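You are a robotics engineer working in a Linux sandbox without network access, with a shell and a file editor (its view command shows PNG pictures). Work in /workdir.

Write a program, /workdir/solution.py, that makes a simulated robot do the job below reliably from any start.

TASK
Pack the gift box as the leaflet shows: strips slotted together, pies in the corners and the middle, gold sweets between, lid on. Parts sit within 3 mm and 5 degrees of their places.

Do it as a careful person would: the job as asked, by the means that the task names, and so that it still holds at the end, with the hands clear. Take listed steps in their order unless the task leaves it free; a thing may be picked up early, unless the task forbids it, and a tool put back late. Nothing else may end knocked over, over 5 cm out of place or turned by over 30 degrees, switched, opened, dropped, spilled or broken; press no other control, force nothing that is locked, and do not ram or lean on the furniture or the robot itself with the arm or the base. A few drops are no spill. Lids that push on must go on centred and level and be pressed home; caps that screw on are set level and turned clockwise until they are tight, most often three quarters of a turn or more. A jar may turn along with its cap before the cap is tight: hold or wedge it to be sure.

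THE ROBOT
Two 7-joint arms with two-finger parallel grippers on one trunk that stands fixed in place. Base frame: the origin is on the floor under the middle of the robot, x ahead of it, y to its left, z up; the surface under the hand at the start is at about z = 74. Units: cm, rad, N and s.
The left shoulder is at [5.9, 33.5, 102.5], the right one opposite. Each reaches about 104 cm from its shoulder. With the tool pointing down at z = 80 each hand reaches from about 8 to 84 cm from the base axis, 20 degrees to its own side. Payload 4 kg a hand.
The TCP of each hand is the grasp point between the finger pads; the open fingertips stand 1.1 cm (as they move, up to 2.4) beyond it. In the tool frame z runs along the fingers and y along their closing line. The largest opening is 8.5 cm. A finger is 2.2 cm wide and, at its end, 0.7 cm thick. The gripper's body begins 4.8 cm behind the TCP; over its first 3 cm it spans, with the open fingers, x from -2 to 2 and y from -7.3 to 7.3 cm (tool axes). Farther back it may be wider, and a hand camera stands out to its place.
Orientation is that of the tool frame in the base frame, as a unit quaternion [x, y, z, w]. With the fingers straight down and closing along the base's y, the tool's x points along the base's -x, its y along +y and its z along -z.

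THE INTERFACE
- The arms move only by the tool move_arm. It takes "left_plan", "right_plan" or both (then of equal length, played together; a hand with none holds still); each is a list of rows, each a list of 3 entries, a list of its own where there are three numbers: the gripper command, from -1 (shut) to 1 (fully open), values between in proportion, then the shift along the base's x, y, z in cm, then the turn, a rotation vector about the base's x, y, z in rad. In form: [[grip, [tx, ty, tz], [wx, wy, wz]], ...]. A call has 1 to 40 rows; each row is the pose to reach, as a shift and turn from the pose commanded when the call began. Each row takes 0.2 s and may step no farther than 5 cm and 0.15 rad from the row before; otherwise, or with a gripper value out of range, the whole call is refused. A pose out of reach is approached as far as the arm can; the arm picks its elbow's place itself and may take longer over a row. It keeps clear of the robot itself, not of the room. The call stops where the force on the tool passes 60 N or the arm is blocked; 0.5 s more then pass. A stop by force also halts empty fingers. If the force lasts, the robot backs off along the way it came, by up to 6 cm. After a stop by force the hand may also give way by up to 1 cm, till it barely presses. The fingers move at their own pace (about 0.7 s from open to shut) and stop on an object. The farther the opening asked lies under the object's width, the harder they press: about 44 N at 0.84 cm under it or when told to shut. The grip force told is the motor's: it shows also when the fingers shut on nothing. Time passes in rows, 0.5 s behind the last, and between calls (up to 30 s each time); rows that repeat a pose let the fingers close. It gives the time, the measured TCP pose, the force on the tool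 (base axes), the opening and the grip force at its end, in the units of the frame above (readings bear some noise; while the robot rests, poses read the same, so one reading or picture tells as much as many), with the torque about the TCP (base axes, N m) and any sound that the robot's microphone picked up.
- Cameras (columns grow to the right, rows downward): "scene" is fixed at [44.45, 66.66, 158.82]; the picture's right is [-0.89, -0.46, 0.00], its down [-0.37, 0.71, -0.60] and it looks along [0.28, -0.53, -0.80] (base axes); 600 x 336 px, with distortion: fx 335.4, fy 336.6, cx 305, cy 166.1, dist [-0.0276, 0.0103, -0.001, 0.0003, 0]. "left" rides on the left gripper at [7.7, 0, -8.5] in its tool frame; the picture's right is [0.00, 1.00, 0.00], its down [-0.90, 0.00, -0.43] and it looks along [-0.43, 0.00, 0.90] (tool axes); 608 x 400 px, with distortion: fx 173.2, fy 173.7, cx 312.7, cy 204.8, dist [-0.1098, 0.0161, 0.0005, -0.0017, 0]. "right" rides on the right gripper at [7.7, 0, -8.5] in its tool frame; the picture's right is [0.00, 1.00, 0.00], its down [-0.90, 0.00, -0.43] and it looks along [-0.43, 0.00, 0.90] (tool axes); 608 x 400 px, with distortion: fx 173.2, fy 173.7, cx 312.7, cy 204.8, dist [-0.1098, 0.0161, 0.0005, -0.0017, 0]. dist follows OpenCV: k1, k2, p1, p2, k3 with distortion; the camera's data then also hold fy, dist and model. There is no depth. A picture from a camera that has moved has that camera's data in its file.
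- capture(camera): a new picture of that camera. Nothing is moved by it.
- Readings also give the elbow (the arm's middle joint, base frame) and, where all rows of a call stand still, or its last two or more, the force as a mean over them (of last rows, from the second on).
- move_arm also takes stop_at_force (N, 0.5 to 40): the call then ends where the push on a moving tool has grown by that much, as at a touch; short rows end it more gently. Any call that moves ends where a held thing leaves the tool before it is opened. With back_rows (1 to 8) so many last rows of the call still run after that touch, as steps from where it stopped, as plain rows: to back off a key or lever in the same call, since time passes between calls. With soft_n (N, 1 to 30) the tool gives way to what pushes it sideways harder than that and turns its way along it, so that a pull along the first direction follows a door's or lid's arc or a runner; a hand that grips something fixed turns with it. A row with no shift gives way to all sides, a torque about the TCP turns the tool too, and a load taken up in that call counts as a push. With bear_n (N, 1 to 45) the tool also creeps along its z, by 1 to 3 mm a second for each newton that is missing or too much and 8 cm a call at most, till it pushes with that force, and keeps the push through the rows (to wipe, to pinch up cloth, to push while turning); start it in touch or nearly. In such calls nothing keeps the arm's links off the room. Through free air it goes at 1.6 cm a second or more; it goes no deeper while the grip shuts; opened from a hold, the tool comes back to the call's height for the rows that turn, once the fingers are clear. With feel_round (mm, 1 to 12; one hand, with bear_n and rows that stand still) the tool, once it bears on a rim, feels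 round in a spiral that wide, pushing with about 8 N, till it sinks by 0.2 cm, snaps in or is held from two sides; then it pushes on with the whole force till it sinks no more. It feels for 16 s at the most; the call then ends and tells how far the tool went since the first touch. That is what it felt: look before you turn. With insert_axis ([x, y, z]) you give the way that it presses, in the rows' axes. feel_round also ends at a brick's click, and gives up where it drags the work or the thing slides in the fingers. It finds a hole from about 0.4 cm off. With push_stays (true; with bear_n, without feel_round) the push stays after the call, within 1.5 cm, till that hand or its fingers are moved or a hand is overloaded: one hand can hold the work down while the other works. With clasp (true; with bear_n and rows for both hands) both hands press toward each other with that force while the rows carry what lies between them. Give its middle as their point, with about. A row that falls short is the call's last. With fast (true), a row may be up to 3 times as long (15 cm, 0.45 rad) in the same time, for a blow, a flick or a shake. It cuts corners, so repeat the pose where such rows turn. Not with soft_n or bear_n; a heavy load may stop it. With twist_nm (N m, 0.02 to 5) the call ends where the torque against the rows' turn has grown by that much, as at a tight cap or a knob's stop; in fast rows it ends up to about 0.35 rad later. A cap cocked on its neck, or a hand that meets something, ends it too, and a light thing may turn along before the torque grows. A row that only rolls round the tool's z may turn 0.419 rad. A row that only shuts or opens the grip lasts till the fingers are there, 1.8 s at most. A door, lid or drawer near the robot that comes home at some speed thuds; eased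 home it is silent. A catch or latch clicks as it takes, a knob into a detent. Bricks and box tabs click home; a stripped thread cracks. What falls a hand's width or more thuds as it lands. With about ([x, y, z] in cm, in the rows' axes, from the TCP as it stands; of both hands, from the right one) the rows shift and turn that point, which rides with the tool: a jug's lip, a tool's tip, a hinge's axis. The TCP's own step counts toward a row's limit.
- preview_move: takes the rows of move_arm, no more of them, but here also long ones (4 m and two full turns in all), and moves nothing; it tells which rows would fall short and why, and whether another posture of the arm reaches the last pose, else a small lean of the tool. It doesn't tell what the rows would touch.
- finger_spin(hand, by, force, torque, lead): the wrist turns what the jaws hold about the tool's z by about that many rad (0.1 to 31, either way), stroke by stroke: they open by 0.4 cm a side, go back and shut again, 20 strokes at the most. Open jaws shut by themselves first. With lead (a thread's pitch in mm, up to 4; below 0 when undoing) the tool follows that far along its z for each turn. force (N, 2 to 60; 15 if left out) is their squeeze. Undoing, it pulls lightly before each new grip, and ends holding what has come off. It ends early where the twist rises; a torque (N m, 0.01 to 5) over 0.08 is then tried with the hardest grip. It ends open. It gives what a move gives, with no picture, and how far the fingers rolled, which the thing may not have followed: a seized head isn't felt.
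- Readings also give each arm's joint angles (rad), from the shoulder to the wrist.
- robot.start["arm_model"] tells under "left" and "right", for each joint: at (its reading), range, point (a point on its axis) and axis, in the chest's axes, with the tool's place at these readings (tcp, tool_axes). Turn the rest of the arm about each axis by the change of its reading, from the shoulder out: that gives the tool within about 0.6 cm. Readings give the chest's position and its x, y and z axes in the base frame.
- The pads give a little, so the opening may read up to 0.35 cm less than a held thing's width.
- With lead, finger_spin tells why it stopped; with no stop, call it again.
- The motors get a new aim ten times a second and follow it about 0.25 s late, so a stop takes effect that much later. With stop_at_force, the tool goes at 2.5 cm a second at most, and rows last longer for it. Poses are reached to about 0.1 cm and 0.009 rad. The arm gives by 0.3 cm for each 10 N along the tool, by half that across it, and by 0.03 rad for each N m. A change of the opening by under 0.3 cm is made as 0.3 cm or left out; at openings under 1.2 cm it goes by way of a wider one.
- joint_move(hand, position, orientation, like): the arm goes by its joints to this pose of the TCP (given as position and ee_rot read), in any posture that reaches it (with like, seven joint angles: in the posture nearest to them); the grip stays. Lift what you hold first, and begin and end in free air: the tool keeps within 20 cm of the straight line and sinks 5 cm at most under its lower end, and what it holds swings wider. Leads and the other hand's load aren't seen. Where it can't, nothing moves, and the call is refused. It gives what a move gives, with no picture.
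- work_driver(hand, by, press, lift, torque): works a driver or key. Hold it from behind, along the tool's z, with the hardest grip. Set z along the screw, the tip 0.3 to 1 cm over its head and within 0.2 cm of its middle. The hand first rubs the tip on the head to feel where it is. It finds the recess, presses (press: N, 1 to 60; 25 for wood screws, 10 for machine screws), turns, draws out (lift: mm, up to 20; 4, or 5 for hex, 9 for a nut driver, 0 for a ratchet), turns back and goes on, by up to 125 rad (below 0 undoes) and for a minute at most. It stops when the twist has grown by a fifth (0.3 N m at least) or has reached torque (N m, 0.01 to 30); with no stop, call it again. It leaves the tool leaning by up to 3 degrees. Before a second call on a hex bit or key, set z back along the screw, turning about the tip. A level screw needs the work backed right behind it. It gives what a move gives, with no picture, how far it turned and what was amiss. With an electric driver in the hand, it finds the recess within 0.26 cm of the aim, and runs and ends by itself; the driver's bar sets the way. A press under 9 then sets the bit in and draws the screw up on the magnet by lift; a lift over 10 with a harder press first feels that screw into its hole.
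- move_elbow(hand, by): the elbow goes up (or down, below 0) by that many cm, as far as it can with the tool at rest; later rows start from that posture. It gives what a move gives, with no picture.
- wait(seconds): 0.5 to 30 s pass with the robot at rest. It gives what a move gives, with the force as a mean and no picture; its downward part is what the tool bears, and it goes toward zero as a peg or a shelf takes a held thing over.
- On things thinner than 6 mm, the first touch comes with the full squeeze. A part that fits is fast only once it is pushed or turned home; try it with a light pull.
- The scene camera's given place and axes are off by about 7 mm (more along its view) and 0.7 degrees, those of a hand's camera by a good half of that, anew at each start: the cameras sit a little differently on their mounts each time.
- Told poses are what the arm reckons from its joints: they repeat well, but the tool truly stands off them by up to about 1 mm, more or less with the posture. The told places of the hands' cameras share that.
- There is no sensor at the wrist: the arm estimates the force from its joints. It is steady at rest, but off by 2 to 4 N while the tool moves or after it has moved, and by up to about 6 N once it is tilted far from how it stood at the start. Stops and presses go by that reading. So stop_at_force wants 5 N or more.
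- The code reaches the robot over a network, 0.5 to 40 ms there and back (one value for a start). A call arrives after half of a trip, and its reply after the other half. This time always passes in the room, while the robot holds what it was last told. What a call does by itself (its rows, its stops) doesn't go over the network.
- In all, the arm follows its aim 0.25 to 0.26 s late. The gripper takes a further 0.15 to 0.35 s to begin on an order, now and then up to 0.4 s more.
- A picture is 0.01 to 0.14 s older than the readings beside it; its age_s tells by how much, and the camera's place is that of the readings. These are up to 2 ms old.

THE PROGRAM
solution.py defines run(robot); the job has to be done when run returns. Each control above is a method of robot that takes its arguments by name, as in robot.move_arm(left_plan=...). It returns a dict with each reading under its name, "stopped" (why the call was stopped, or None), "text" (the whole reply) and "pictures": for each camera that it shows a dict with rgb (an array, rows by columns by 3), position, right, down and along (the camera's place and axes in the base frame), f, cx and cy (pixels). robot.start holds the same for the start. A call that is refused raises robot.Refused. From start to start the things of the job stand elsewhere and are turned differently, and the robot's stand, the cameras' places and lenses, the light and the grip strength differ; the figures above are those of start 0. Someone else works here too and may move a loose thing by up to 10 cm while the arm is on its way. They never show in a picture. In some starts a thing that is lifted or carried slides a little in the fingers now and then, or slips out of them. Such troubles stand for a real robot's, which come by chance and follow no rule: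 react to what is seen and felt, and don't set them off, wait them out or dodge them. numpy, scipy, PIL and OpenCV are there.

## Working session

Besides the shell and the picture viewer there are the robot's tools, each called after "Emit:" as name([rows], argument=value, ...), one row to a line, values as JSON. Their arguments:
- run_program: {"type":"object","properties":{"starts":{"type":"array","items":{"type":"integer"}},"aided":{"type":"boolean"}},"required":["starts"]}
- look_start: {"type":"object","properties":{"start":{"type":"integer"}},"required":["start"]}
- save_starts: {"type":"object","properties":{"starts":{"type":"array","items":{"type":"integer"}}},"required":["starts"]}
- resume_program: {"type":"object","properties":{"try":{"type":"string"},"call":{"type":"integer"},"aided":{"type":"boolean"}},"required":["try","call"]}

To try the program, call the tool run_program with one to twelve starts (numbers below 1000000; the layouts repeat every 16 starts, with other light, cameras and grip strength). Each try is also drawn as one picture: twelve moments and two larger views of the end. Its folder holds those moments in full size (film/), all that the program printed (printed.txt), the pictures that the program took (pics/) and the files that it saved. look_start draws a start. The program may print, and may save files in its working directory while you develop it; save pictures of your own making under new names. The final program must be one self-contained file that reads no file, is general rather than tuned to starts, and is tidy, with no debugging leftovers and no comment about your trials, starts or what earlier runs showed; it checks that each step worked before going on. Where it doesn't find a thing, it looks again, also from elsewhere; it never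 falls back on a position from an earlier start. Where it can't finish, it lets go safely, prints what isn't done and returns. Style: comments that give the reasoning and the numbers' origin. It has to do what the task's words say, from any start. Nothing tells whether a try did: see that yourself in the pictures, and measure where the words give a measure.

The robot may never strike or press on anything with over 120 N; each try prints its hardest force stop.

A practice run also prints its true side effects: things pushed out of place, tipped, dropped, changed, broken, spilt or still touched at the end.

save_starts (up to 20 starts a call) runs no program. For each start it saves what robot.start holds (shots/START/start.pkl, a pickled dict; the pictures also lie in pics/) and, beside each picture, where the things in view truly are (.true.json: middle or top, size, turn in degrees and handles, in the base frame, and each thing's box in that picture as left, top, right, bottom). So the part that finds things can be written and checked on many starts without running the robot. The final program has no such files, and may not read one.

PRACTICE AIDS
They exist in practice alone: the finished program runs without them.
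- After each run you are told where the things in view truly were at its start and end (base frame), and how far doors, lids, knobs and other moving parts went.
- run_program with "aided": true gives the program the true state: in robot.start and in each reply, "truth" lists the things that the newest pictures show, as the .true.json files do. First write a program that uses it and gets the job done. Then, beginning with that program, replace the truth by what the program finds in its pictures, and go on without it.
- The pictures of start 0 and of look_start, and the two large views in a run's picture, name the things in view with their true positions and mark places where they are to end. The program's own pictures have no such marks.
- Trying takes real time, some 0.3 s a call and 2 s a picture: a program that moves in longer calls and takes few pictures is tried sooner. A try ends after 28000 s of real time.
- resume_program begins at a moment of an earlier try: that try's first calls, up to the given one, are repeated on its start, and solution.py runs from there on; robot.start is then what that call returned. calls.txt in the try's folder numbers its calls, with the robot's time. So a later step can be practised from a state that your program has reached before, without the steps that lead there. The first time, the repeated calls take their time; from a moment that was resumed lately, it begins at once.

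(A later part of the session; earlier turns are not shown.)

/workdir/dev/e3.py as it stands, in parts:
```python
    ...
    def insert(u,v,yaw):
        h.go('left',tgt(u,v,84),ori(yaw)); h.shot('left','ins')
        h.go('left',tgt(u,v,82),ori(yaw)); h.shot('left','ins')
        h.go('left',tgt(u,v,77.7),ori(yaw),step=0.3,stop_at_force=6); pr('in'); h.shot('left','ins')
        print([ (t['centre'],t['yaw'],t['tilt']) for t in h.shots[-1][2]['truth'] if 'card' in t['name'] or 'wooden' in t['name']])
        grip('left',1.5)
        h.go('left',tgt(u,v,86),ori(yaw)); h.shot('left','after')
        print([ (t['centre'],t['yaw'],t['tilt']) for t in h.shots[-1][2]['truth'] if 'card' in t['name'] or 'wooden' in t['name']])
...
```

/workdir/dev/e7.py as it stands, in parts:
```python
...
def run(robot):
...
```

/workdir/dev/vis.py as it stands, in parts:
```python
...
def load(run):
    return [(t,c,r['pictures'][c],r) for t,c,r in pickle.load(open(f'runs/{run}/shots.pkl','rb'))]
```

```bash
cd /workdir; cat > src/p0_head.py <<'E'
"""Pack the gift box: two pairs of slotted strips, five pies, four sweets, the lid.

The left hand does strips and lid, the right hand pies and sweets; whichever hand is
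idle lends its camera as a second eye. Things are found by shape and colour and then
measured by fitting their known outlines to the pictures. Units: cm, rad, N.
"""
import itertools

import cv2
import numpy as np
from scipy.spatial.transform import Rotation

DEG = np.pi / 180
X, Y, Z = np.eye(3)

# ---- The parts, measured from pictures and by touch --------------------------------
BOX_HALF, BOX_WALL = 9.0, 0.7       # 18 cm square outside
BOX_RIM, BOX_FLOOR = 4.2, 0.5       # heights over the table
GROOVE = 2.817                      # grooves from the middle; cells lie twice as far apart
STRIP = np.array([17.1, 0.3, 2.2])  # length, thickness, height
RACK_SEAT = 0.6                     # the strips stand this high in their rack
SLATE = 0.8                         # thickness of the board under pies and sweets
LID_TOP, LID_PLATE = 1.05, 0.5      # top face over the table; plate alone, without its plug
RIBBON_HALF = 1.0
KNOB_RADIUS, KNOB_HEIGHT = 1.5, 2.05
E
cat > src/p1_geom.py <<'E'


# ---- Geometry: a pose is a 4 x 4 matrix --------------------------------------------
def pose(position, rotation=np.eye(3)):
    T = np.eye(4)
    T[:3, :3], T[:3, 3] = rotation, position
    return T


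def turn(vector):
    return Rotation.from_rotvec(vector).as_matrix()


def flat(x, y, z, yaw=0.0):
    return pose([x, y, z], turn(Z * yaw))


def nudge(T, step):
    """T shifted and turned by a 6-vector that is given in its own axes."""
    return T @ pose(step[:3], turn(step[3:]))


def apply(T, points):
    return np.asarray(points, float) @ T[:3, :3].T + T[:3, 3]


def inverse(T):
    return pose(-T[:3, :3].T @ T[:3, 3], T[:3, :3].T)


def heading(vector):
    return np.arctan2(vector[1], vector[0])


def wrap(angle, period=2 * np.pi):
    return (angle + period / 2) % period - period / 2


def unit(v):
    return v / np.maximum(np.linalg.norm(v, axis=-1, keepdims=True), 1e-9)


def along(angle):
    return np.array([np.cos(angle), np.sin(angle), 0.0])


def tip_length(opening):
    """How far the fingertips stand beyond the TCP: they swing on links 6.66 cm long.
    Gives 1.1 open, 2.26 at 4 cm and 2.4 shut, as found by touching the table."""
    return np.sqrt(6.66 ** 2 - (opening / 2 + 1.23) ** 2) - 2.66


def block(low, high, T=np.eye(4)):
    """A cuboid as (pose of its middle, half sizes)."""
    low, high = np.array(low, float), np.array(high, float)
    return T @ pose((low + high) / 2), np.abs(high - low) / 2


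def hand_blocks(tool, opening, own):
    """Cuboids that cover a gripper, to tell what it hides from a camera."""
    y, tip = opening / 2, tip_length(opening)
    blocks = [block([-3.9, -4.4, -15], [3.9, 4.4, -6.3], tool)]
    for side in (1, -1):
        link = np.array([0, side * (y + 1.23), tip + 2.67])
        root = tool @ pose([0, side * 1.32, -7.77], turn(X * np.arctan2(-link[1], link[2])))
        blocks += [block([-1.2, side * (y - 0.05), tip - 4], [1.2, side * (y + 0.9), tip], tool),
                   block([-1.5, side * (y + 0.1), tip - 6], [1.5, side * (y + 3.3), tip - 3.2], tool),
                   block([-1.4, side * 2.0, -9.5], [1.4, side * 7.5, tip - 4.6], tool),
                   block([-2.1, -0.8, 0], [2.1, 0.8, 7.4], root)]
    if not own:  # wrist and camera
        blocks += [block([-6, -6, -38], [6, 6, -13], tool), block([3, -3, -14], [11, 3, -7.5], tool)]
    return blocks


def hidden(eye, points, blocks):
    """Which points lie behind one of the cuboids, seen from eye."""
    out = np.zeros(len(points), bool)
    for T, half in blocks:
        start = (eye - T[:3, 3]) @ T[:3, :3]
        way = (points - eye) @ T[:3, :3]
        way[np.abs(way) < 1e-9] = 1e-9
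        a, b = (-half - start) / way, (half - start) / way
        enter, leave = np.minimum(a, b).max(1), np.maximum(a, b).min(1)
        out |= (enter < leave) & (enter < 1) & (leave > 0)
    return out


class Picture:
    """One picture with its camera. mount is the camera's error of place and axes; it is
    shared with the hand, so that calibration improves older pictures too."""

    def __init__(self, data, mount, blocks):
        self.rgb = np.asarray(data["rgb"], np.float32)
        u, _, vt = np.linalg.svd(np.array([data["right"], data["down"], data["along"]], float).T)
        self.told = pose(data["position"], u @ vt)
        self.focal = np.array([data["f"], data.get("fy", data["f"])], float)
        self.centre = np.array([data["cx"], data["cy"]], float)
        self.dist = np.array(data.get("dist", np.zeros(5)), float)
        self.mount, self.blocks = mount, blocks

    @property
    def eye(self):
        return self.told[:3, 3] + self.told[:3, :3] @ self.mount[:3]

    def project(self, points, mount=None):
        T = nudge(self.told, self.mount if mount is None else mount)
        q = (points - T[:3, 3]) @ T[:3, :3]
        x, y = (q[..., :2] / np.maximum(q[..., 2:], 0.05)).T
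        k1, k2, p1, p2, k3 = self.dist
        r2 = x * x + y * y
        gain = 1 + r2 * (k1 + r2 * (k2 + r2 * k3))
        bent = [x * gain + 2 * p1 * x * y + p2 * (r2 + 2 * x * x),
                y * gain + p1 * (r2 + 2 * y * y) + 2 * p2 * x * y]
        return np.stack(bent).T * self.focal + self.centre

    def sees(self, points, others=()):
        uv = self.project(points)
        ahead = unit(points - self.eye) @ self.told[:3, 2] > 0.3
        seen = ahead & (uv > 4).all(1) & (uv < np.array(self.rgb.shape[1::-1]) - 5).all(1)
        seen[seen] = ~hidden(self.eye, points[seen], self.blocks + list(others))
        return seen

    def sample(self, uv):
        uv = np.clip(uv, -9, 9999).astype(np.float32)
        return cv2.remap(self.rgb, uv[..., 0], uv[..., 1], cv2.INTER_CUBIC, borderMode=cv2.BORDER_REPLICATE)
E
cat > dev/lib.py <<'E'
import sys,pickle,glob,json,time
sys.path.insert(0,'/workdir/dev')
def build(parts):
    return ''.join(open(f).read() for p in parts for f in sorted(glob.glob(f'/workdir/src/{p}*.py')))
exec(compile(build(['p0','p1','p2','p3']),'/tmp/_lib.py','exec')); open('/tmp/_lib.py','w').write(build(['p0','p1','p2','p3']))
RUNS={i:'011_start%d'%i for i in (1,2,3,4,5,6,8,9,10,11,12,13)}; RUNS[7]='010_start7'
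_s=pickle.load(open('/workdir/shots/1/start.pkl','rb'))
_p=Picture(_s['pictures']['left'],np.zeros(6),[])
CAM=inverse(pose(_s['left_position'],Rotation.from_quat(_s['left_ee_rot']).as_matrix()))@_p.told
def old(run,widths={},mounts=None):
    mounts=mounts or {c:np.zeros(6) for c in('left','right','scene')}; out=[]
    for k,(t,c,r) in enumerate(pickle.load(open(f'/workdir/runs/{run}/shots.pkl','rb'))):
        p=Picture(r['pictures'][c],mounts[c],[]); p.tag=t; p.cam=c; p.truth=r.get('truth',[])
        if c!='scene':
            p.tool=p.told@inverse(CAM); p.w=widths.get(k,5.0 if (run[:3] in('010','011') and k in(13,14,15)) else 8.5); p.blocks=hand_blocks(p.tool,p.w,True)
        out.append(p)
    return out
def tiles(ims,cols,out='/tmp/m.png',scale=1):
    h=max(i.shape[0] for i in ims); w=max(i.shape[1] for i in ims)
    M=np.zeros(((len(ims)+cols-1)//cols*h,cols*w,3),np.uint8)
    for k,im in enumerate(ims):
        im=np.clip(im,0,255).astype(np.uint8)
        if im.ndim==2: im=np.dstack([im]*3)
        M[k//cols*h:k//cols*h+im.shape[0],k%cols*w:k%cols*w+im.shape[1]]=im
    if scale!=1: M=cv2.resize(M,None,fx=scale,fy=scale,interpolation=cv2.INTER_AREA if scale<1 else cv2.INTER_CUBIC)
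    cv2.imwrite(out,M[...,::-1])
E
cat > /tmp/a.py <<'E'
exec(open('/workdir/dev/lib.py').read())
print(CAM.round(3),[tip_length(w) for w in (8.5,4,0.3)])
S=old('005_start1',{0:2,3:.3,5:.3,7:1.5,26:3.55,30:3.3,31:5,32:3})+[]
m={'left':np.array([.13,.39,-.55,0,0,0]),'right':np.zeros(6)}
m['left'][:]=pickle.load(open('/tmp/x1.pkl','rb'))[5:11] if glob.glob('/tmp/x1.pkl') else m['left']
print(m)
ims=[]
for p in [S[0],S[5],S[26],S[30],S[31],old('011_start1')[5]]:
    p.mount=m[p.cam]
    u,v=np.meshgrid(np.arange(608),np.arange(400))
    K=np.array([[p.focal[0],0,p.centre[0]],[0,p.focal[1],p.centre[1]],[0,0,1]])
    n=cv2.undistortPointsIter(np.c_[u.ravel(),v.ravel()].astype(float)[:,None],K,p.dist,None,None,(3,50,1e-6))[:,0]
    P=apply(nudge(p.told,p.mount),np.c_[n,np.ones(len(n))]*40)
    h=hidden(p.eye,P,p.blocks).reshape(400,608).astype(np.uint8)
    im=(p.rgb/255)**.6*255; im[(h-cv2.erode(h,np.ones((3,3))))>0]=(0,255,0); ims.append(im[::-1,::-1])
tiles(ims,3)
E
python3 /tmp/a.py
```

```text
[[ 1.00e-03 -9.02e-01 -4.31e-01  7.83e+00]
 [ 1.00e+00  1.00e-03 -1.00e-03  3.00e-02]
 [ 1.00e-03 -4.31e-01  9.02e-01 -8.38e+00]
 [ 0.00e+00  0.00e+00  0.00e+00  1.00e+00]] [np.float64(1.1248645946717826), np.float64(3.164319702763577), np.float64(3.855458541039149)]
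{'left': array([ 1.30342346e-01,  3.88201011e-01, -5.48591319e-01, -8.55214281e-05,
        3.18972848e-03,  4.25868483e-03]), 'right': array([0., 0., 0., 0., 0., 0.])}
```

View /tmp/m.png

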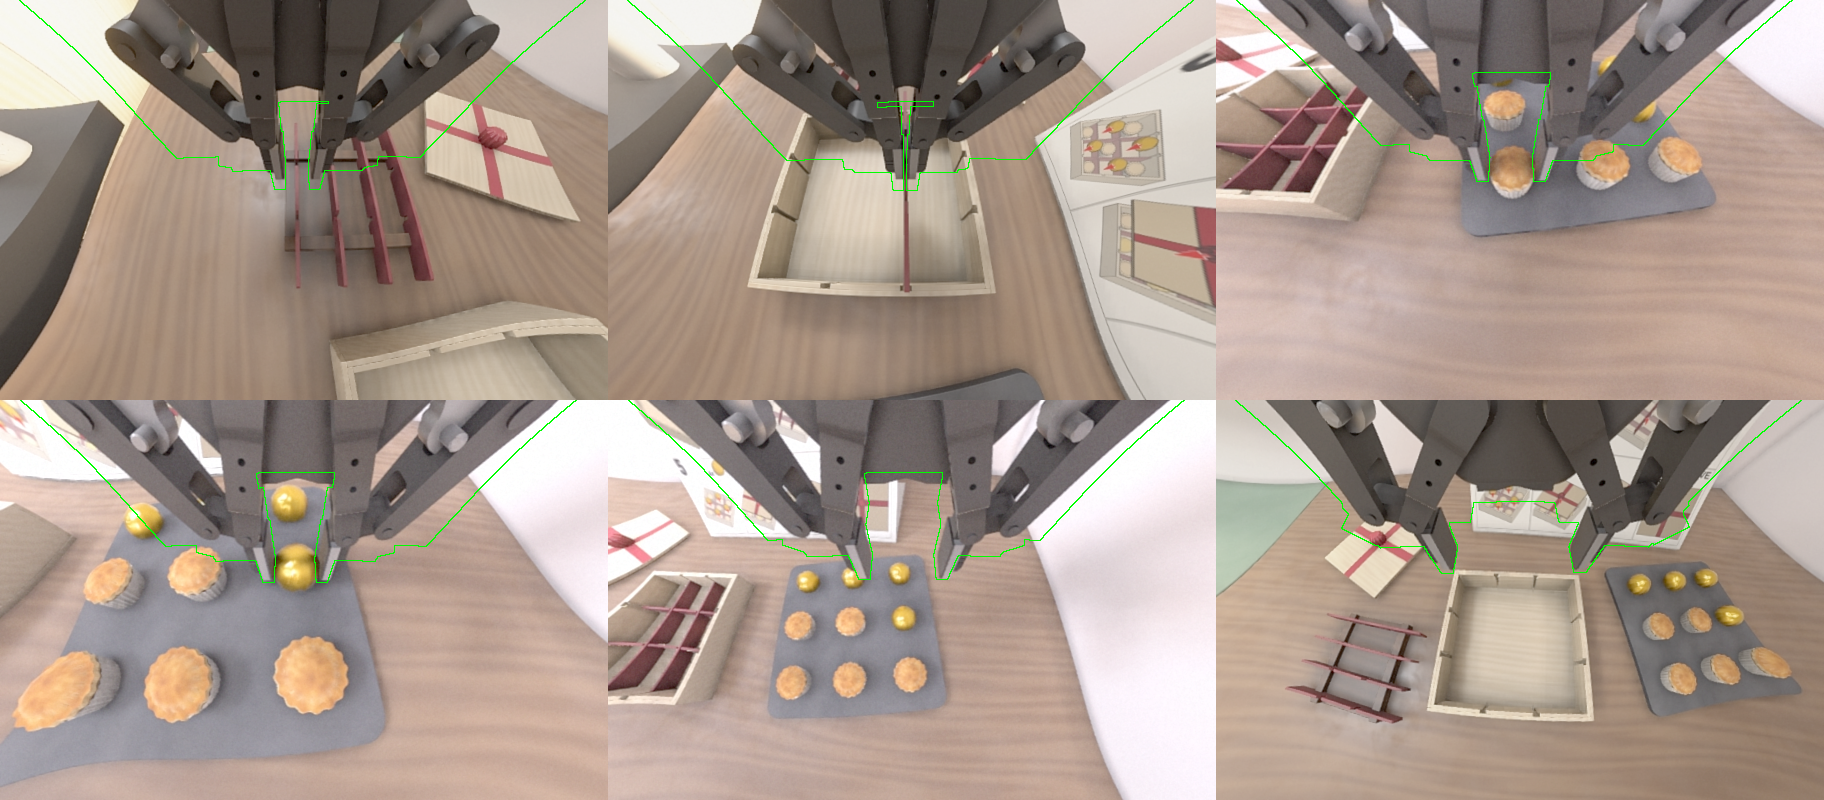

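```bash
cd /workdir; python3 - <<'E'
s=open('src/p1_geom.py').read()
a=s.index('def tip_length'); b=s.index('def block(')
s=s[:a]+'''def tip_length(opening):
    """How far the fingertips stand beyond the TCP: they swing on links 5.7 cm long.
    Gives 1.08 open, 2.26 at 4 cm and 2.41 shut, as touching the table does."""
    return np.sqrt(5.715 ** 2 - (opening / 2 - 0.54) ** 2) - 3.27


'''+s[b:]
a=s.index('    y, tip = opening / 2'); b=s.index('    if not own:')
s=s[:a]+'''    y, tip = opening / 2, tip_length(opening)
    blocks = [block([-3.4, -4.4, -15], [3.4, 4.4, -6.7], tool)]
    for side in (1, -1):
        swing = np.arctan2(-side * (y - 0.54), tip + 3.27)
        link = tool @ pose([0, side * 1.27, -7.8], turn(X * swing))
        blocks += [block([-1.25, side * (y - 0.02), tip - 3.9], [1.25, side * (y + 0.9), tip], tool),
                   block([-1.5, side * (y + 0.1), tip - 5.3], [1.5, side * (y + 1.6), tip - 1], tool),
                   block([-1.4, side * (y + 0.5), -9], [1.4, side * (y + 3.4), tip - 4], tool),
                   block([-1.2, side * 2.0, -9.5], [1.2, side * 7.5, tip - 6.5], tool),
                   block([-2.0, -0.7, 0], [2.0, 0.7, 6.4], link)]
'''+s[b:]
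open('src/p1_geom.py','w').write(s)
s=open('dev/lib.py').read()
a=s.index('_s=pickle'); b=s.index('def old(')
s=s[:a]+'''def camT(n,c):
    _s=pickle.load(open(f'/workdir/shots/{n}/start.pkl','rb'))
    return inverse(pose(_s[c+'_position'],Rotation.from_quat(_s[c+'_ee_rot']).as_matrix()))@Picture(_s['pictures'][c],np.zeros(6),[]).told
def start_truth(i):
    T={}
    for f in glob.glob(f'/workdir/shots/{i}/**/*.true.json',recursive=True):
        J=json.load(open(f)); J=J.get('things',J) if isinstance(J,dict) else J
        for t in J: T[(t['name'],tuple(np.round(t['centre'][:2],0)))]=t
    return list(T.values())
'''+s[b:]
s=s.replace("inverse(CAM)","inverse(camT(int(run.split('start')[1]),c))")
open('dev/lib.py','w').write(s)
E
sed -i 's/^print(CAM.*//' /tmp/a.py; sed -i 's/^tiles(ims,3)/tiles([i[:260] for i in ims],3)/' /tmp/a.py; python3 /tmp/a.py >/dev/null
```

```text
(no output)
```

View /tmp/m.png

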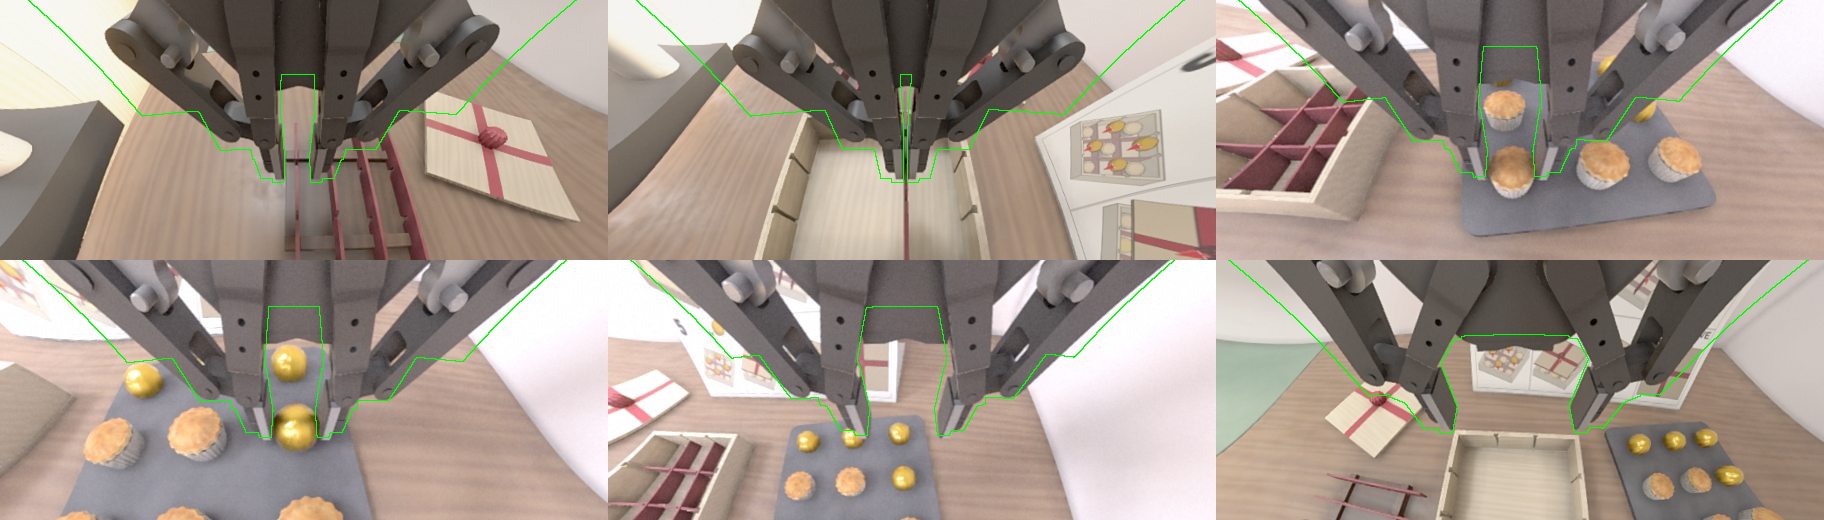

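```bash
cd /workdir; sed -i 's/block(\[-3.4, -4.4, -15\], \[3.4, 4.4, -6.7\], tool)/block([-3.8, -4.4, -15], [3.8, 4.4, -6.4], tool)/' src/p1_geom.py
cat > src/p2_fit.py <<'E'


# ---- Measuring: fit a known outline to the edges in the pictures -------------------
# Mixes of red, green and blue in which each material is brighter than all around it.
BRIGHT, RED, YELLOW = np.array([0.2, 0.6, 0.2]), np.array([0.5, -1, 0.5]), np.array([0.3, 0.5, -0.8])
UPRIGHT = np.array([1, 1, 0, 0, 0, 1.0])  # freedom of a thing that rests on a known level


def edge(start, end, outward, colour, step=0.4):
    """Rows of (point, tangent, outward direction, colour mix) along a straight edge."""
    start, end = np.array(start, float), np.array(end, float)
    n = max(3, int(np.linalg.norm(end - start) / step))
    points = start + (np.arange(n)[:, None] + 0.5) / n * (end - start)
    return np.hstack([points, np.tile(np.r_[unit(end - start), outward, colour], (n, 1))])


def four_times(edges):
    """The edges of one side of a square thing, repeated on all four."""
    return [np.hstack([e[:, :9] @ np.kron(np.eye(3), turn(Z * k * np.pi / 2).T), e[:, 9:]])
            for k in range(4) for e in edges]


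def box_outline(eye):
    """Outer and inner edges of the rim, origin in its middle; the grooves are left out."""
    inner = BOX_HALF - BOX_WALL
    spans = [(-8, -GROOVE - 0.7), (-GROOVE + 0.7, GROOVE - 0.7), (GROOVE + 0.7, 8)]
    return four_times([edge([BOX_HALF, -8.5, 0], [BOX_HALF, 8.5, 0], X, BRIGHT),
                       np.vstack([edge([inner, a, 0], [inner, b, 0], -X, BRIGHT) for a, b in spans])])


def lid_outline(eye):
    """Edges of the top face and of the ribbon, origin in the middle of that face."""
    edges = []
    for s in (1, -1):
        edges += [edge([BOX_HALF, s * 1.6, 0], [BOX_HALF, s * 8.6, 0], X, BRIGHT),
                  edge([2.4, s * RIBBON_HALF, 0], [8.6, s * RIBBON_HALF, 0], s * Y, RED)]
    return four_times(edges)


def strip_outline(eye):
    """Silhouette of a strip, origin in its middle: edges with just one face towards the eye."""
    half, edges = STRIP / 2, []
    for i, j, k in ((0, 1, 2), (1, 2, 0), (2, 0, 1)):
        for a, b in itertools.product((1, -1), repeat=2):
            if (a * eye[j] > half[j]) != (b * eye[k] > half[k]):
                out, run = a * np.eye(3)[j] + b * np.eye(3)[k], np.eye(3)[i] * half[i] * (0.95, 0.4, 0.6)[i]
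                edges.append(edge(out * half - run, out * half + run, out, RED, (0.4, 0.02, 0.2)[i]))
    return edges


def round_outline(profile, colour):
    """Silhouette of a turned body with that profile of (radius, height), origin under it."""
    angles = np.linspace(0, 2 * np.pi, 120, endpoint=False)
    skin = np.array([[r * np.cos(a), r * np.sin(a), h] for r, h in profile for a in angles])

    def outline(eye):
        ray = unit(skin.mean(0) - eye)
        u = unit(np.cross(ray, X if abs(ray[0]) < 0.9 else Y))
        out = np.array([np.cos(a) * u + np.sin(a) * np.cross(ray, u) for a in angles[::2]])
        seen = (skin - eye) / ((skin - eye) @ ray)[:, None]
        points = skin[(seen @ out.T).argmax(0)]
        return np.split(np.hstack([points, np.cross(out, ray), out, np.tile(colour, (len(out), 1))]), 4)
    return outline


def find_edges(picture, rows, T, reach):
    """For each outline point, the best colour step within reach (cm) across the edge.
    Returns its pixel, the edge's normal in the picture, and whether there is a step at all."""
    points = apply(T, rows[:, :3])
    uv = picture.project(points)
    tangent = unit(picture.project(apply(T, rows[:, :3] + 0.01 * rows[:, 3:6])) - uv)
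    normal = tangent[:, ::-1] * [1, -1]
    outward = picture.project(apply(T, rows[:, :3] + 0.01 * rows[:, 6:9])) - uv
    normal *= np.sign((normal * outward).sum(1) + 1e-12)[:, None]
    span = np.maximum(reach * picture.focal[0] / np.linalg.norm(points - picture.eye, axis=1), 1.5)
    offsets = np.arange(-np.ceil(span.max()) - 2, np.ceil(span.max()) + 2.1, 0.5)
    across = uv[:, None] + offsets[:, None] * normal[:, None]
    colours = sum(picture.sample(across + s * tangent[:, None]) for s in (-0.7, 0, 0.7)) / 3
    profile = (colours * rows[:, None, 9:]).sum(2)
    step, offsets = profile[:, :-4] - profile[:, 4:], offsets[2:-2]
    before, here, after, offsets = step[:, :-2], step[:, 1:-1], step[:, 2:], offsets[1:-1]
    peak = (here >= before) & (here > after) & (np.abs(offsets) <= span[:, None])
    best = np.arange(len(rows)), (peak * here * (1 - 0.5 * (offsets / span[:, None]) ** 2)).argmax(1)
    bend = np.minimum(before[best] - 2 * here[best] + after[best], -1e-6)
    offset = offsets[best[1]] + np.clip(0.25 * (before[best] - after[best]) / bend, -0.5, 0.5)
    # Less than 4 grey levels and 3 % of the brightness is grain, not an edge.
    real = peak[best] & (here[best] > np.maximum(4, 0.03 * colours.max(2).max(1)))
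    return uv + offset[:, None] * normal, normal, real


class Fit:
    """Pose T of an outline that best matches the pictures, found from a nearby guess.

    freedom: how far the guess may be off in its own axes (cm, and tenths of a radian);
    reach: how far the edges may lie from it; mount: a camera mount to calibrate alongside.
    share tells how much of the visible outline was found, shares the same edge by edge."""

    def __init__(self, outline, guess, pictures, freedom=UPRIGHT, reach=0.8, blocks=(), mount=None):
        # The told mounts are off by some 4 mm and 0.4 degrees.
        sigma = np.r_[np.multiply(freedom, [1, 1, 1, 0.1, 0.1, 0.1]), [0.4] * 3, [0.007] * 3]
        free = np.flatnonzero(sigma[:6 if mount is None else 12])
        x = np.r_[np.zeros(6), np.zeros(6) if mount is None else mount]
        self.T, self.share, self.count, self.shares = guess, 0.0, 0, np.zeros(1)

        def misses(x):
            T = nudge(guess, x[:6])
            return np.concatenate([
                ((p.project(apply(T, local), x[6:] if p.mount is mount else None) - uv) * normal).sum(1)
                for p, local, uv, normal, _, _ in seen])

        for scale in (1, 0.6, 0.35, 0.2, 0.2):
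            seen = []
            for p in pictures:
                edges = outline(apply(inverse(self.T), p.eye))
                rows, ids = np.vstack(edges), np.repeat(np.arange(len(edges)), [len(e) for e in edges])
                ok = p.sees(apply(self.T, rows[:, :3]), blocks)
                if ok.sum() > 3:
                    seen.append((p, rows[ok, :3], *find_edges(p, rows[ok], self.T, reach * scale), ids[ok]))
            if not seen:
                return
            real, ids = (np.concatenate([s[k] for s in seen]) for k in (4, 5))
            for _ in range(4):  # Gauss-Newton; points that miss by pixels count for little
                r = misses(x)
                J = np.array([(misses(x + 1e-5 * np.eye(12)[k]) - r) / 1e-5 for k in free]).T
                width = max(0.5, 1.5 * np.median(np.abs(r[real]))) if real.any() else 1
                w = real / (1 + (r / width) ** 2)
                self.stiffness = J.T @ (w[:, None] * J) + np.diag(sigma[free] ** -2)
                x[free] -= np.linalg.solve(self.stiffness, J.T @ (w * r) + x[free] / sigma[free] ** 2)
            self.T, self.step = nudge(guess, x[:6]), x[:6].copy()
            if mount is not None:
                mount[:] = x[6:]
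        self.residual = misses(x)
        good = real & (np.abs(self.residual) < 0.9)
        self.count, self.share = int(good.sum()), good.mean()
        total = np.bincount(ids, minlength=len(edges))
        self.shares = np.where(total > 5, np.bincount(ids, good, len(edges)) / np.maximum(total, 1), np.nan)
        self.seen, self.good = seen, good
E
cat > src/p3_find.py <<'E'


# ---- Finding: search top-down maps of the pictures ---------------------------------
class Map:
    """A picture redrawn as seen from straight above, true for things at height z."""

    def __init__(self, picture, centre, half, z, cell=0.25, yaw=0.0):
        self.frame, self.cell, self.half = flat(centre[0], centre[1], z, yaw), cell, half
        axis = np.arange(-half, half + 1e-6, cell)
        local = np.stack(np.meshgrid(axis, axis, [0.0], indexing="ij"), -1).reshape(-1, 3)
        points, shape = apply(self.frame, local), (len(axis), len(axis))
        self.points = points.reshape(*shape, 3)
        self.valid = picture.sees(points).reshape(shape)
        self.rgb = np.maximum(picture.sample(picture.project(points).reshape(*shape, 2)), 0)
        # Logarithms, so that exposure drops out of contrasts and of colours.
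        r, g, b = np.log(self.rgb + 6).transpose(2, 0, 1)
        self.bright, self.red, self.yellow = g, r - 2 * g + b, g - b
E
cat > /tmp/a.py <<'E'
exec(open('/workdir/dev/lib.py').read())
ims=[]
for i in (2,3,9):
    S=old(RUNS[i])
    for k in (0,1):
        m=Map(S[k],[65,3],50,76.5,0.3); v=m.valid
        f=lambda a:a[::-1,::-1]
        ims+=[f(m.rgb*v[...,None]),f((m.red+.2)*200*v),f((m.yellow+.2)*200*v)]
tiles(ims,6)
E
python3 /tmp/a.py
```

```text
(no output)
```

View /tmp/m.png

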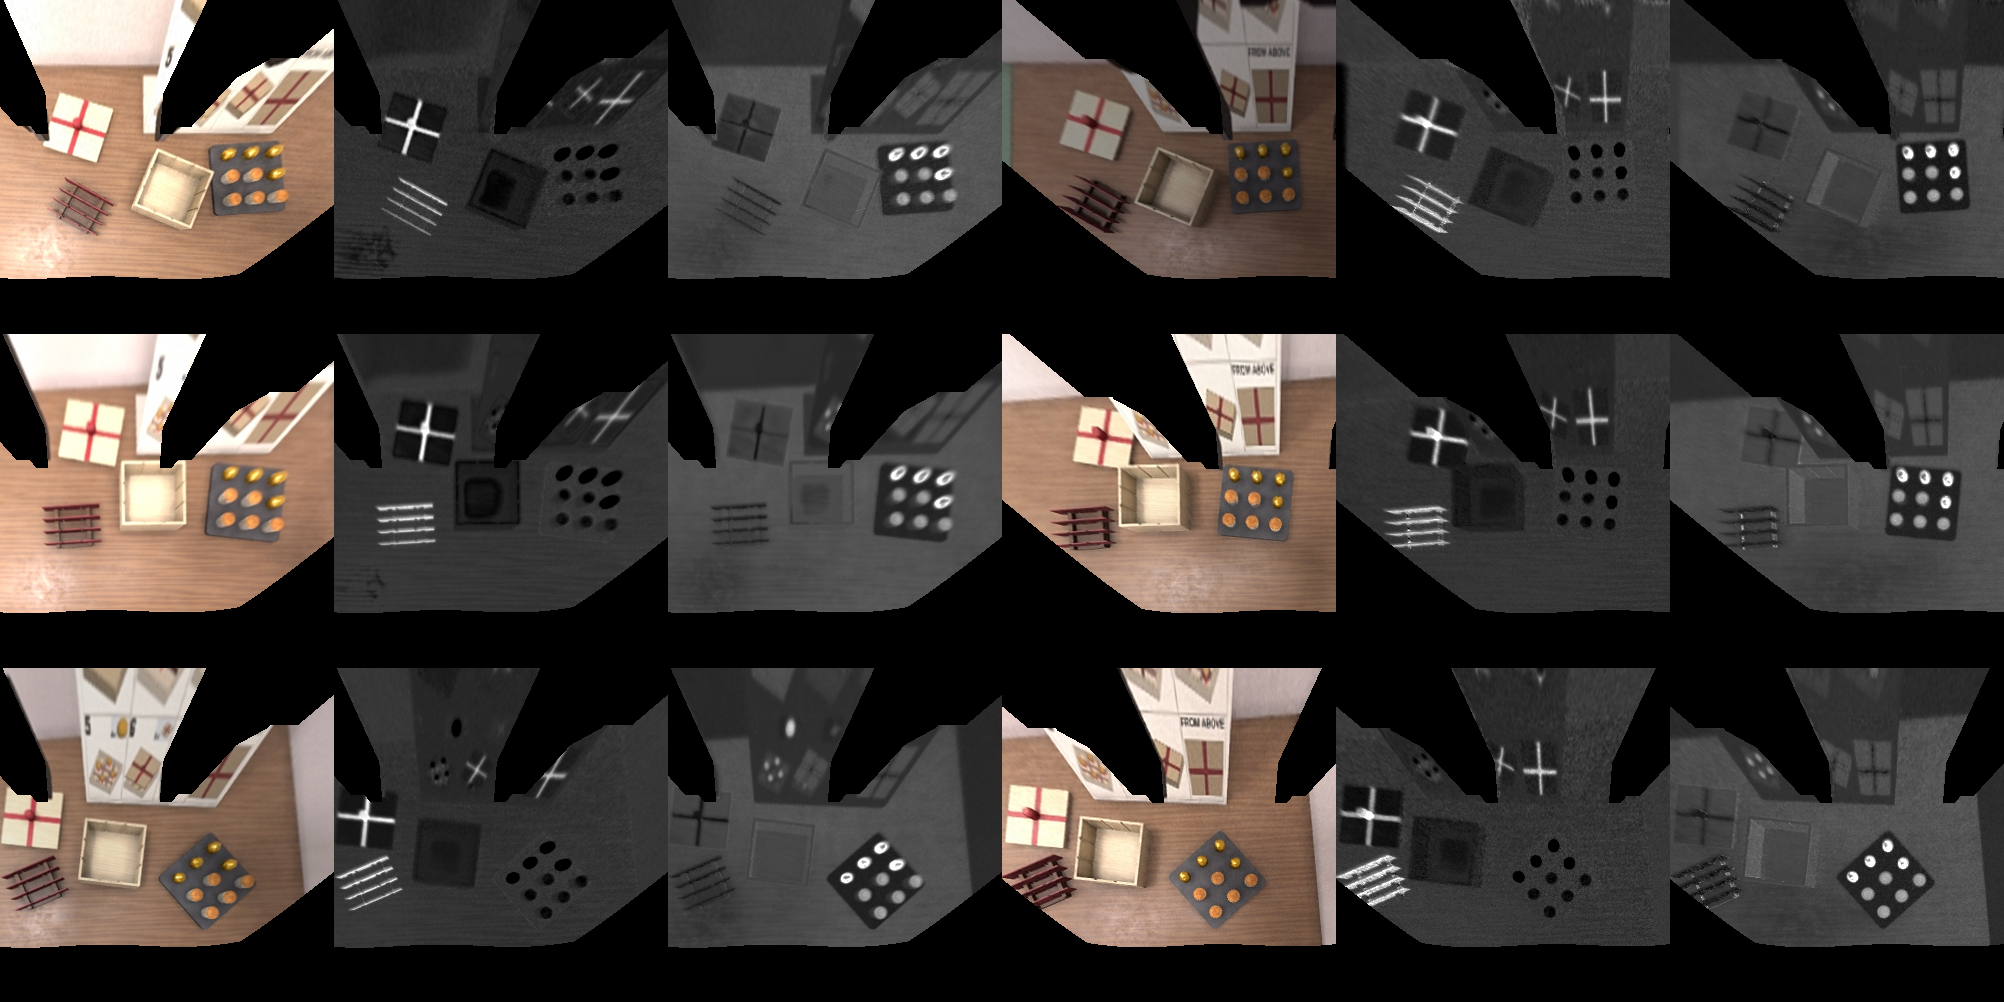

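```bash
cd /workdir; cat >> src/p3_find.py <<'E'

    def over_usual(self, channel):
        """A channel less its median, which takes out the camera's colour cast."""
        return (channel - np.median(channel[self.valid])) * self.valid if self.valid.any() else channel * 0

    def search(self, feature, pattern, size, yaws, count, apart):
        """Poses at which pattern(u, v), a set of weights, correlates best with the feature."""
        axis = np.arange(-int(size / self.cell), int(size / self.cell) + 1) * self.cell
        x, y = np.meshgrid(axis, axis, indexing="ij")
        best, best_yaw = np.full(feature.shape, -np.inf), np.zeros(feature.shape)
        for yaw in yaws:
            k = pattern(np.abs(x * np.cos(yaw) + y * np.sin(yaw)), np.abs(y * np.cos(yaw) - x * np.sin(yaw)))
            score = cv2.filter2D(feature.astype(np.float32), -1, (k / k[k > 0].sum()).astype(np.float32),
                                 borderType=cv2.BORDER_CONSTANT)
            best_yaw[score > best] = yaw
            best = np.maximum(best, score)
        found = []
        for _ in range(count):
            at = np.unravel_index(best.argmax(), best.shape)
            if best[at] < 0.15:
                break
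            found.append(flat(*self.points[at], best_yaw[at]))
            best[np.linalg.norm(self.points - self.points[at], axis=2) < apart] = -np.inf
        return found


def balanced(inside, outside):
    return inside / inside.sum() - outside / outside.sum()


def find_box(picture, centre, half, table):
    """Fits of the box, best first. Its rim is a thin bright line round a square."""
    m = Map(picture, centre, half, table + BOX_RIM, 0.3)
    ridge = cv2.morphologyEx(m.bright, cv2.MORPH_TOPHAT, np.ones((7, 7), np.uint8))
    guesses = m.search(np.clip(ridge / 0.2, 0, 1) * m.valid,
                       lambda u, v: balanced(abs(np.maximum(u, v) - 8.65) < 0.45, abs(np.maximum(u, v) - 10.2) < 0.6),
                       15.5, np.arange(0, 90, 3) * DEG, 5, 3)
    fits = [Fit(box_outline, g, [picture], [1, 1, 1, 0, 0, 1], 0.8) for g in guesses]
    return sorted(fits, key=lambda f: -f.count)


def find_lid(picture, centre, half, z):
    """Fits of the lid, best first. Its ribbon is a red cross between plain quarters."""
    m = Map(picture, centre, half, z, 0.3)
    guesses = m.search(np.clip(m.over_usual(m.red) / 0.4, 0, 1),
                       lambda u, v: balanced((np.minimum(u, v) < 0.9) & (np.maximum(u, v) < 9),
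                                             (np.minimum(u, v) > 1.5) & (np.maximum(u, v) < 9)),
                       13, np.arange(0, 90, 4) * DEG, 4, 6)
    fits = [Fit(lid_outline, g, [picture], [1, 1, 1, 0, 0, 1], 1.0) for g in guesses]
    return sorted(fits, key=lambda f: -f.count)
E
cat > /tmp/a.py <<'E'
exec(open('/workdir/dev/lib.py').read())
def show(F,t):
    if not F: return 'none'
    f=F[0]; s='%4d %.2f'%(f.count,f.share)
    if t: s+=' e%s %.1f'%(np.round(f.T[:3,3]-np.r_[t[0]['centre'][:2],f.T[2,3]-f.step[2]],1),wrap(heading(f.T[:3,0])-t[0]['yaw']*DEG,np.pi/2)/DEG)
    o=[g for g in F if np.linalg.norm(g.T[:2,3]-f.T[:2,3])>2]
    return s+(' |%4d %.2f'%(o[0].count,o[0].share) if o else '')
for i in sorted(RUNS):
    S=old(RUNS[i]); T=start_truth(i); t0=time.time()
    for k in (0,1,2):
        b=find_box(S[k],[68,8],35,74); l=find_lid(S[k],[80,25],40,75.05)
        print(i,S[k].cam[0],'box',show(b,[t for t in T if 'wooden' in t['name']]).ljust(50),'lid',show(l,[t for t in T if 'lid' in t['name']]))
print(time.time()-t0)
E
python3 /tmp/a.py
```

```text
1 l box  295 1.00 e[-0.  -0.4 -0.5] -0.1 | 164 0.55        lid  255 1.00 e[-0.  -0.5 -0.8] 0.4 |  86 0.34
1 r box  296 1.00 e[-0.4 -0.3 -0.3] -0.1 | 174 0.59        lid  253 0.99 e[-0.4 -0.4 -0.2] 0.3 | 109 0.43
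1 s box  270 0.91 e[1.7 1.3 1.2] 1.2 | 170 0.57            lid  245 0.96 e[1.  1.8 1.2] 1.4 |  75 0.29
2 l box  270 0.91 e[-0.5  0.  -0.9] 0.7 | 129 0.44         lid  226 0.89 e[-1.   0.1 -0.7] 0.4 | 133 0.52
2 r box  285 0.96 e[ 0.2 -0.4 -1.1] 0.4 | 125 0.42         lid  248 0.97 e[-0.3 -1.2 -0.7] 0.1 |  39 0.25
2 s box  296 1.00 e[-1.6 -0.2  1.4] 0.2 | 168 0.57         lid  212 0.83 e[-1.4 -0.4  0.9] 0.1 | 120 0.47
3 l box  246 0.90 e[-0.6 -0.5  0.3] -0.4 | 180 0.61        lid  254 0.99 e[-1.  -0.8  0.5] -0.7 |  55 0.21
3 r box  289 0.98 e[-0.3 -0.2 -1. ] 0.0 | 160 0.54         lid  229 0.89 e[-0.8 -0.4 -1. ] 0.3 |  86 0.34
3 s box  267 0.90 e[-0.9 -1.5  1.3] -0.0 | 135 0.46        lid  255 1.00 e[-0.9 -1.6  1. ] -0.3 |  63 0.25
4 l box  262 0.99 e[-0.8 -0.5  0.3] 0.2 | 175 0.59         lid  229 0.98 e[-0.7 -0.6  0.1] 0.4 |  74 0.29
4 r box  294 0.99 e[-0.7 -0.3  0.4] 0.5 | 157 0.53         lid  221 0.97 e[-0.8 -0.2  0.4] 0.7 |  87 0.34
4 s box  290 0.98 e[-0.6  0.4  0.3] -0.0 | 176 0.59        lid  255 1.00 e[-0.6  0.5  0.5] 0.2 |  84 0.33
5 l box  295 1.00 e[-0.2  0.5  0. ] 0.5 | 158 0.54         lid  220 1.00 e[-0.4  0.5  0.1] -0.2 |  71 0.28
5 r box  280 0.95 e[-0.3 -0.7  0. ] 0.3 | 160 0.54         lid  249 0.97 e[-0.4 -1.   0. ] -0.2 |  76 0.30
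5 s box  283 0.96 e[-0.3 -0.4 -0.9] 0.5 | 158 0.53         lid  251 0.98 e[-0.4 -0.4 -1. ] -0.1 |  64 0.25
6 l box  294 0.99 e[ 0.1 -0.2 -0.5] 1.1 | 187 0.63         lid  164 0.87 e[-0.4 -0.4 -0.5] 0.2 |  44 0.17
6 r box  281 0.95 e[ 0.5 -0.6 -0.4] -0.0 | 132 0.45        lid  249 0.97 e[ 0.5 -1.  -0.4] -0.7 |  91 0.36
6 s box  208 0.70 e[ 0.1 -1.3  0.6] 0.8 | 114 0.39         lid  256 1.00 e[ 0.2 -1.5 -0.5] 0.1 | 115 0.45
7 l box  213 0.93 e[ 0.3  0.6 -0.6] 0.4 | 162 0.55         lid  253 0.99 e[-0.4  0.6 -0.3] 0.6 |  89 0.36
7 r box  223 0.93 e[-0.6  0.1  1. ] 0.3 | 153 0.52         lid   85 0.33 e[-33.8  13.9  -0.4] 38.6 |  83 0.32
7 s box  282 0.95 e[-0.6  0.6 -0.3] 0.3 | 173 0.58         lid  220 0.86 e[-0.9  0.8 -0.2] 0.0 |  62 0.24
8 l box  294 0.99 e[ 0.3  0.2 -1. ] -0.5 | 143 0.48        lid  255 1.00 e[ 0.2  0.1 -0.7] -0.5 |  92 0.36
8 r box  281 0.95 e[-0.2  0.1 -0.4] -0.3 | 161 0.54        lid  244 0.95 e[-0.1  0.1 -0.7] -0.2 |  88 0.34
8 s box  296 1.00 e[-0.2  0.9 -1.3] -0.6 | 151 0.51        lid  243 0.95 e[-0.   0.8 -1.3] -0.7 | 109 0.43
9 l box  294 0.99 e[ 0.1 -0.2 -0.6] -0.7 | 165 0.56        lid  218 0.98 e[ 0.1 -0.3 -0.5] -0.1 |  54 0.23
9 r box  293 0.99 e[ 0.2 -0.2 -0. ] -0.3 | 173 0.58        lid  251 0.98 e[-0.  -0.5  0.3] 0.5 |  73 0.29
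9 s box  267 0.90 e[0.3 0.7 0.6] 0.6 | 150 0.51            lid  253 0.99 e[-0.2  1.   0.6] 1.4 |  71 0.28
10 l box  177 0.69 e[-1.   0.5  0.1] -0.3 | 165 0.60        lid  142 0.90 e[-1.5 -0.1  0.3] -0.6 |  59 0.23
10 r box  246 0.96 e[ 0.5 -0.2 -0.5] -0.3 | 115 0.43        lid  253 0.99 e[-0.1 -1.  -0.1] -0.6 |  89 0.35
10 s box  281 0.95 e[ 0.4  0.2 -0. ] -0.5 | 178 0.60        lid  256 1.00 e[ 0.5 -0.1 -0. ] -0.8 | 140 0.55
11 l box  287 0.97 e[-0.1  0.1  0. ] -0.5 | 148 0.50        lid  256 1.00 e[-0.1  0.   0.2] -0.1 | 101 0.39
11 r box  280 0.99 e[-0.3 -0.7  0.2] -0.6 | 148 0.50        lid  252 0.98 e[-0.2 -0.8  0.2] -0.1 | 105 0.41
11 s box  277 0.94 e[-0.7  0.6  0.7] 0.1 | 161 0.54         lid  256 1.00 e[-0.7  0.6  0.3] 0.5 | 111 0.43
12 l box  233 0.95 e[ 0.   0.1 -0.3] -0.6 | 147 0.50        lid  168 1.00 e[ 0.  -0.4  0. ] -0.1 |  79 0.31
12 r box  231 0.97 e[-0.1 -0.1 -0.2] 0.5 | 123 0.42         lid  249 0.97 e[-0.3 -0.5 -0.1] 0.5 |  65 0.26
12 s box  291 0.98 e[-0.   0.2  1.2] 0.5 | 186 0.63         lid  256 1.00 e[-0.2  0.2  1.3] 0.6 | 146 0.57
13 l box  287 0.98 e[-0.5  0.4 -0.2] 0.2 | 176 0.59         lid  151 0.99 e[-0.8  0.3  0.1] 0.6 |  87 0.34
13 r box  287 0.97 e[-0.9 -0.2  0.6] -0.1 | 147 0.50        lid  238 0.93 e[-1.1 -0.5  0.7] 0.2 |  92 0.36
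13 s box  284 0.96 e[ 0.1 -0.6  0. ] 0.8 | 166 0.56         lid  255 1.00 e[-0.2 -0.4 -0.1] 1.0 |  90 0.35
1.186983585357666
```

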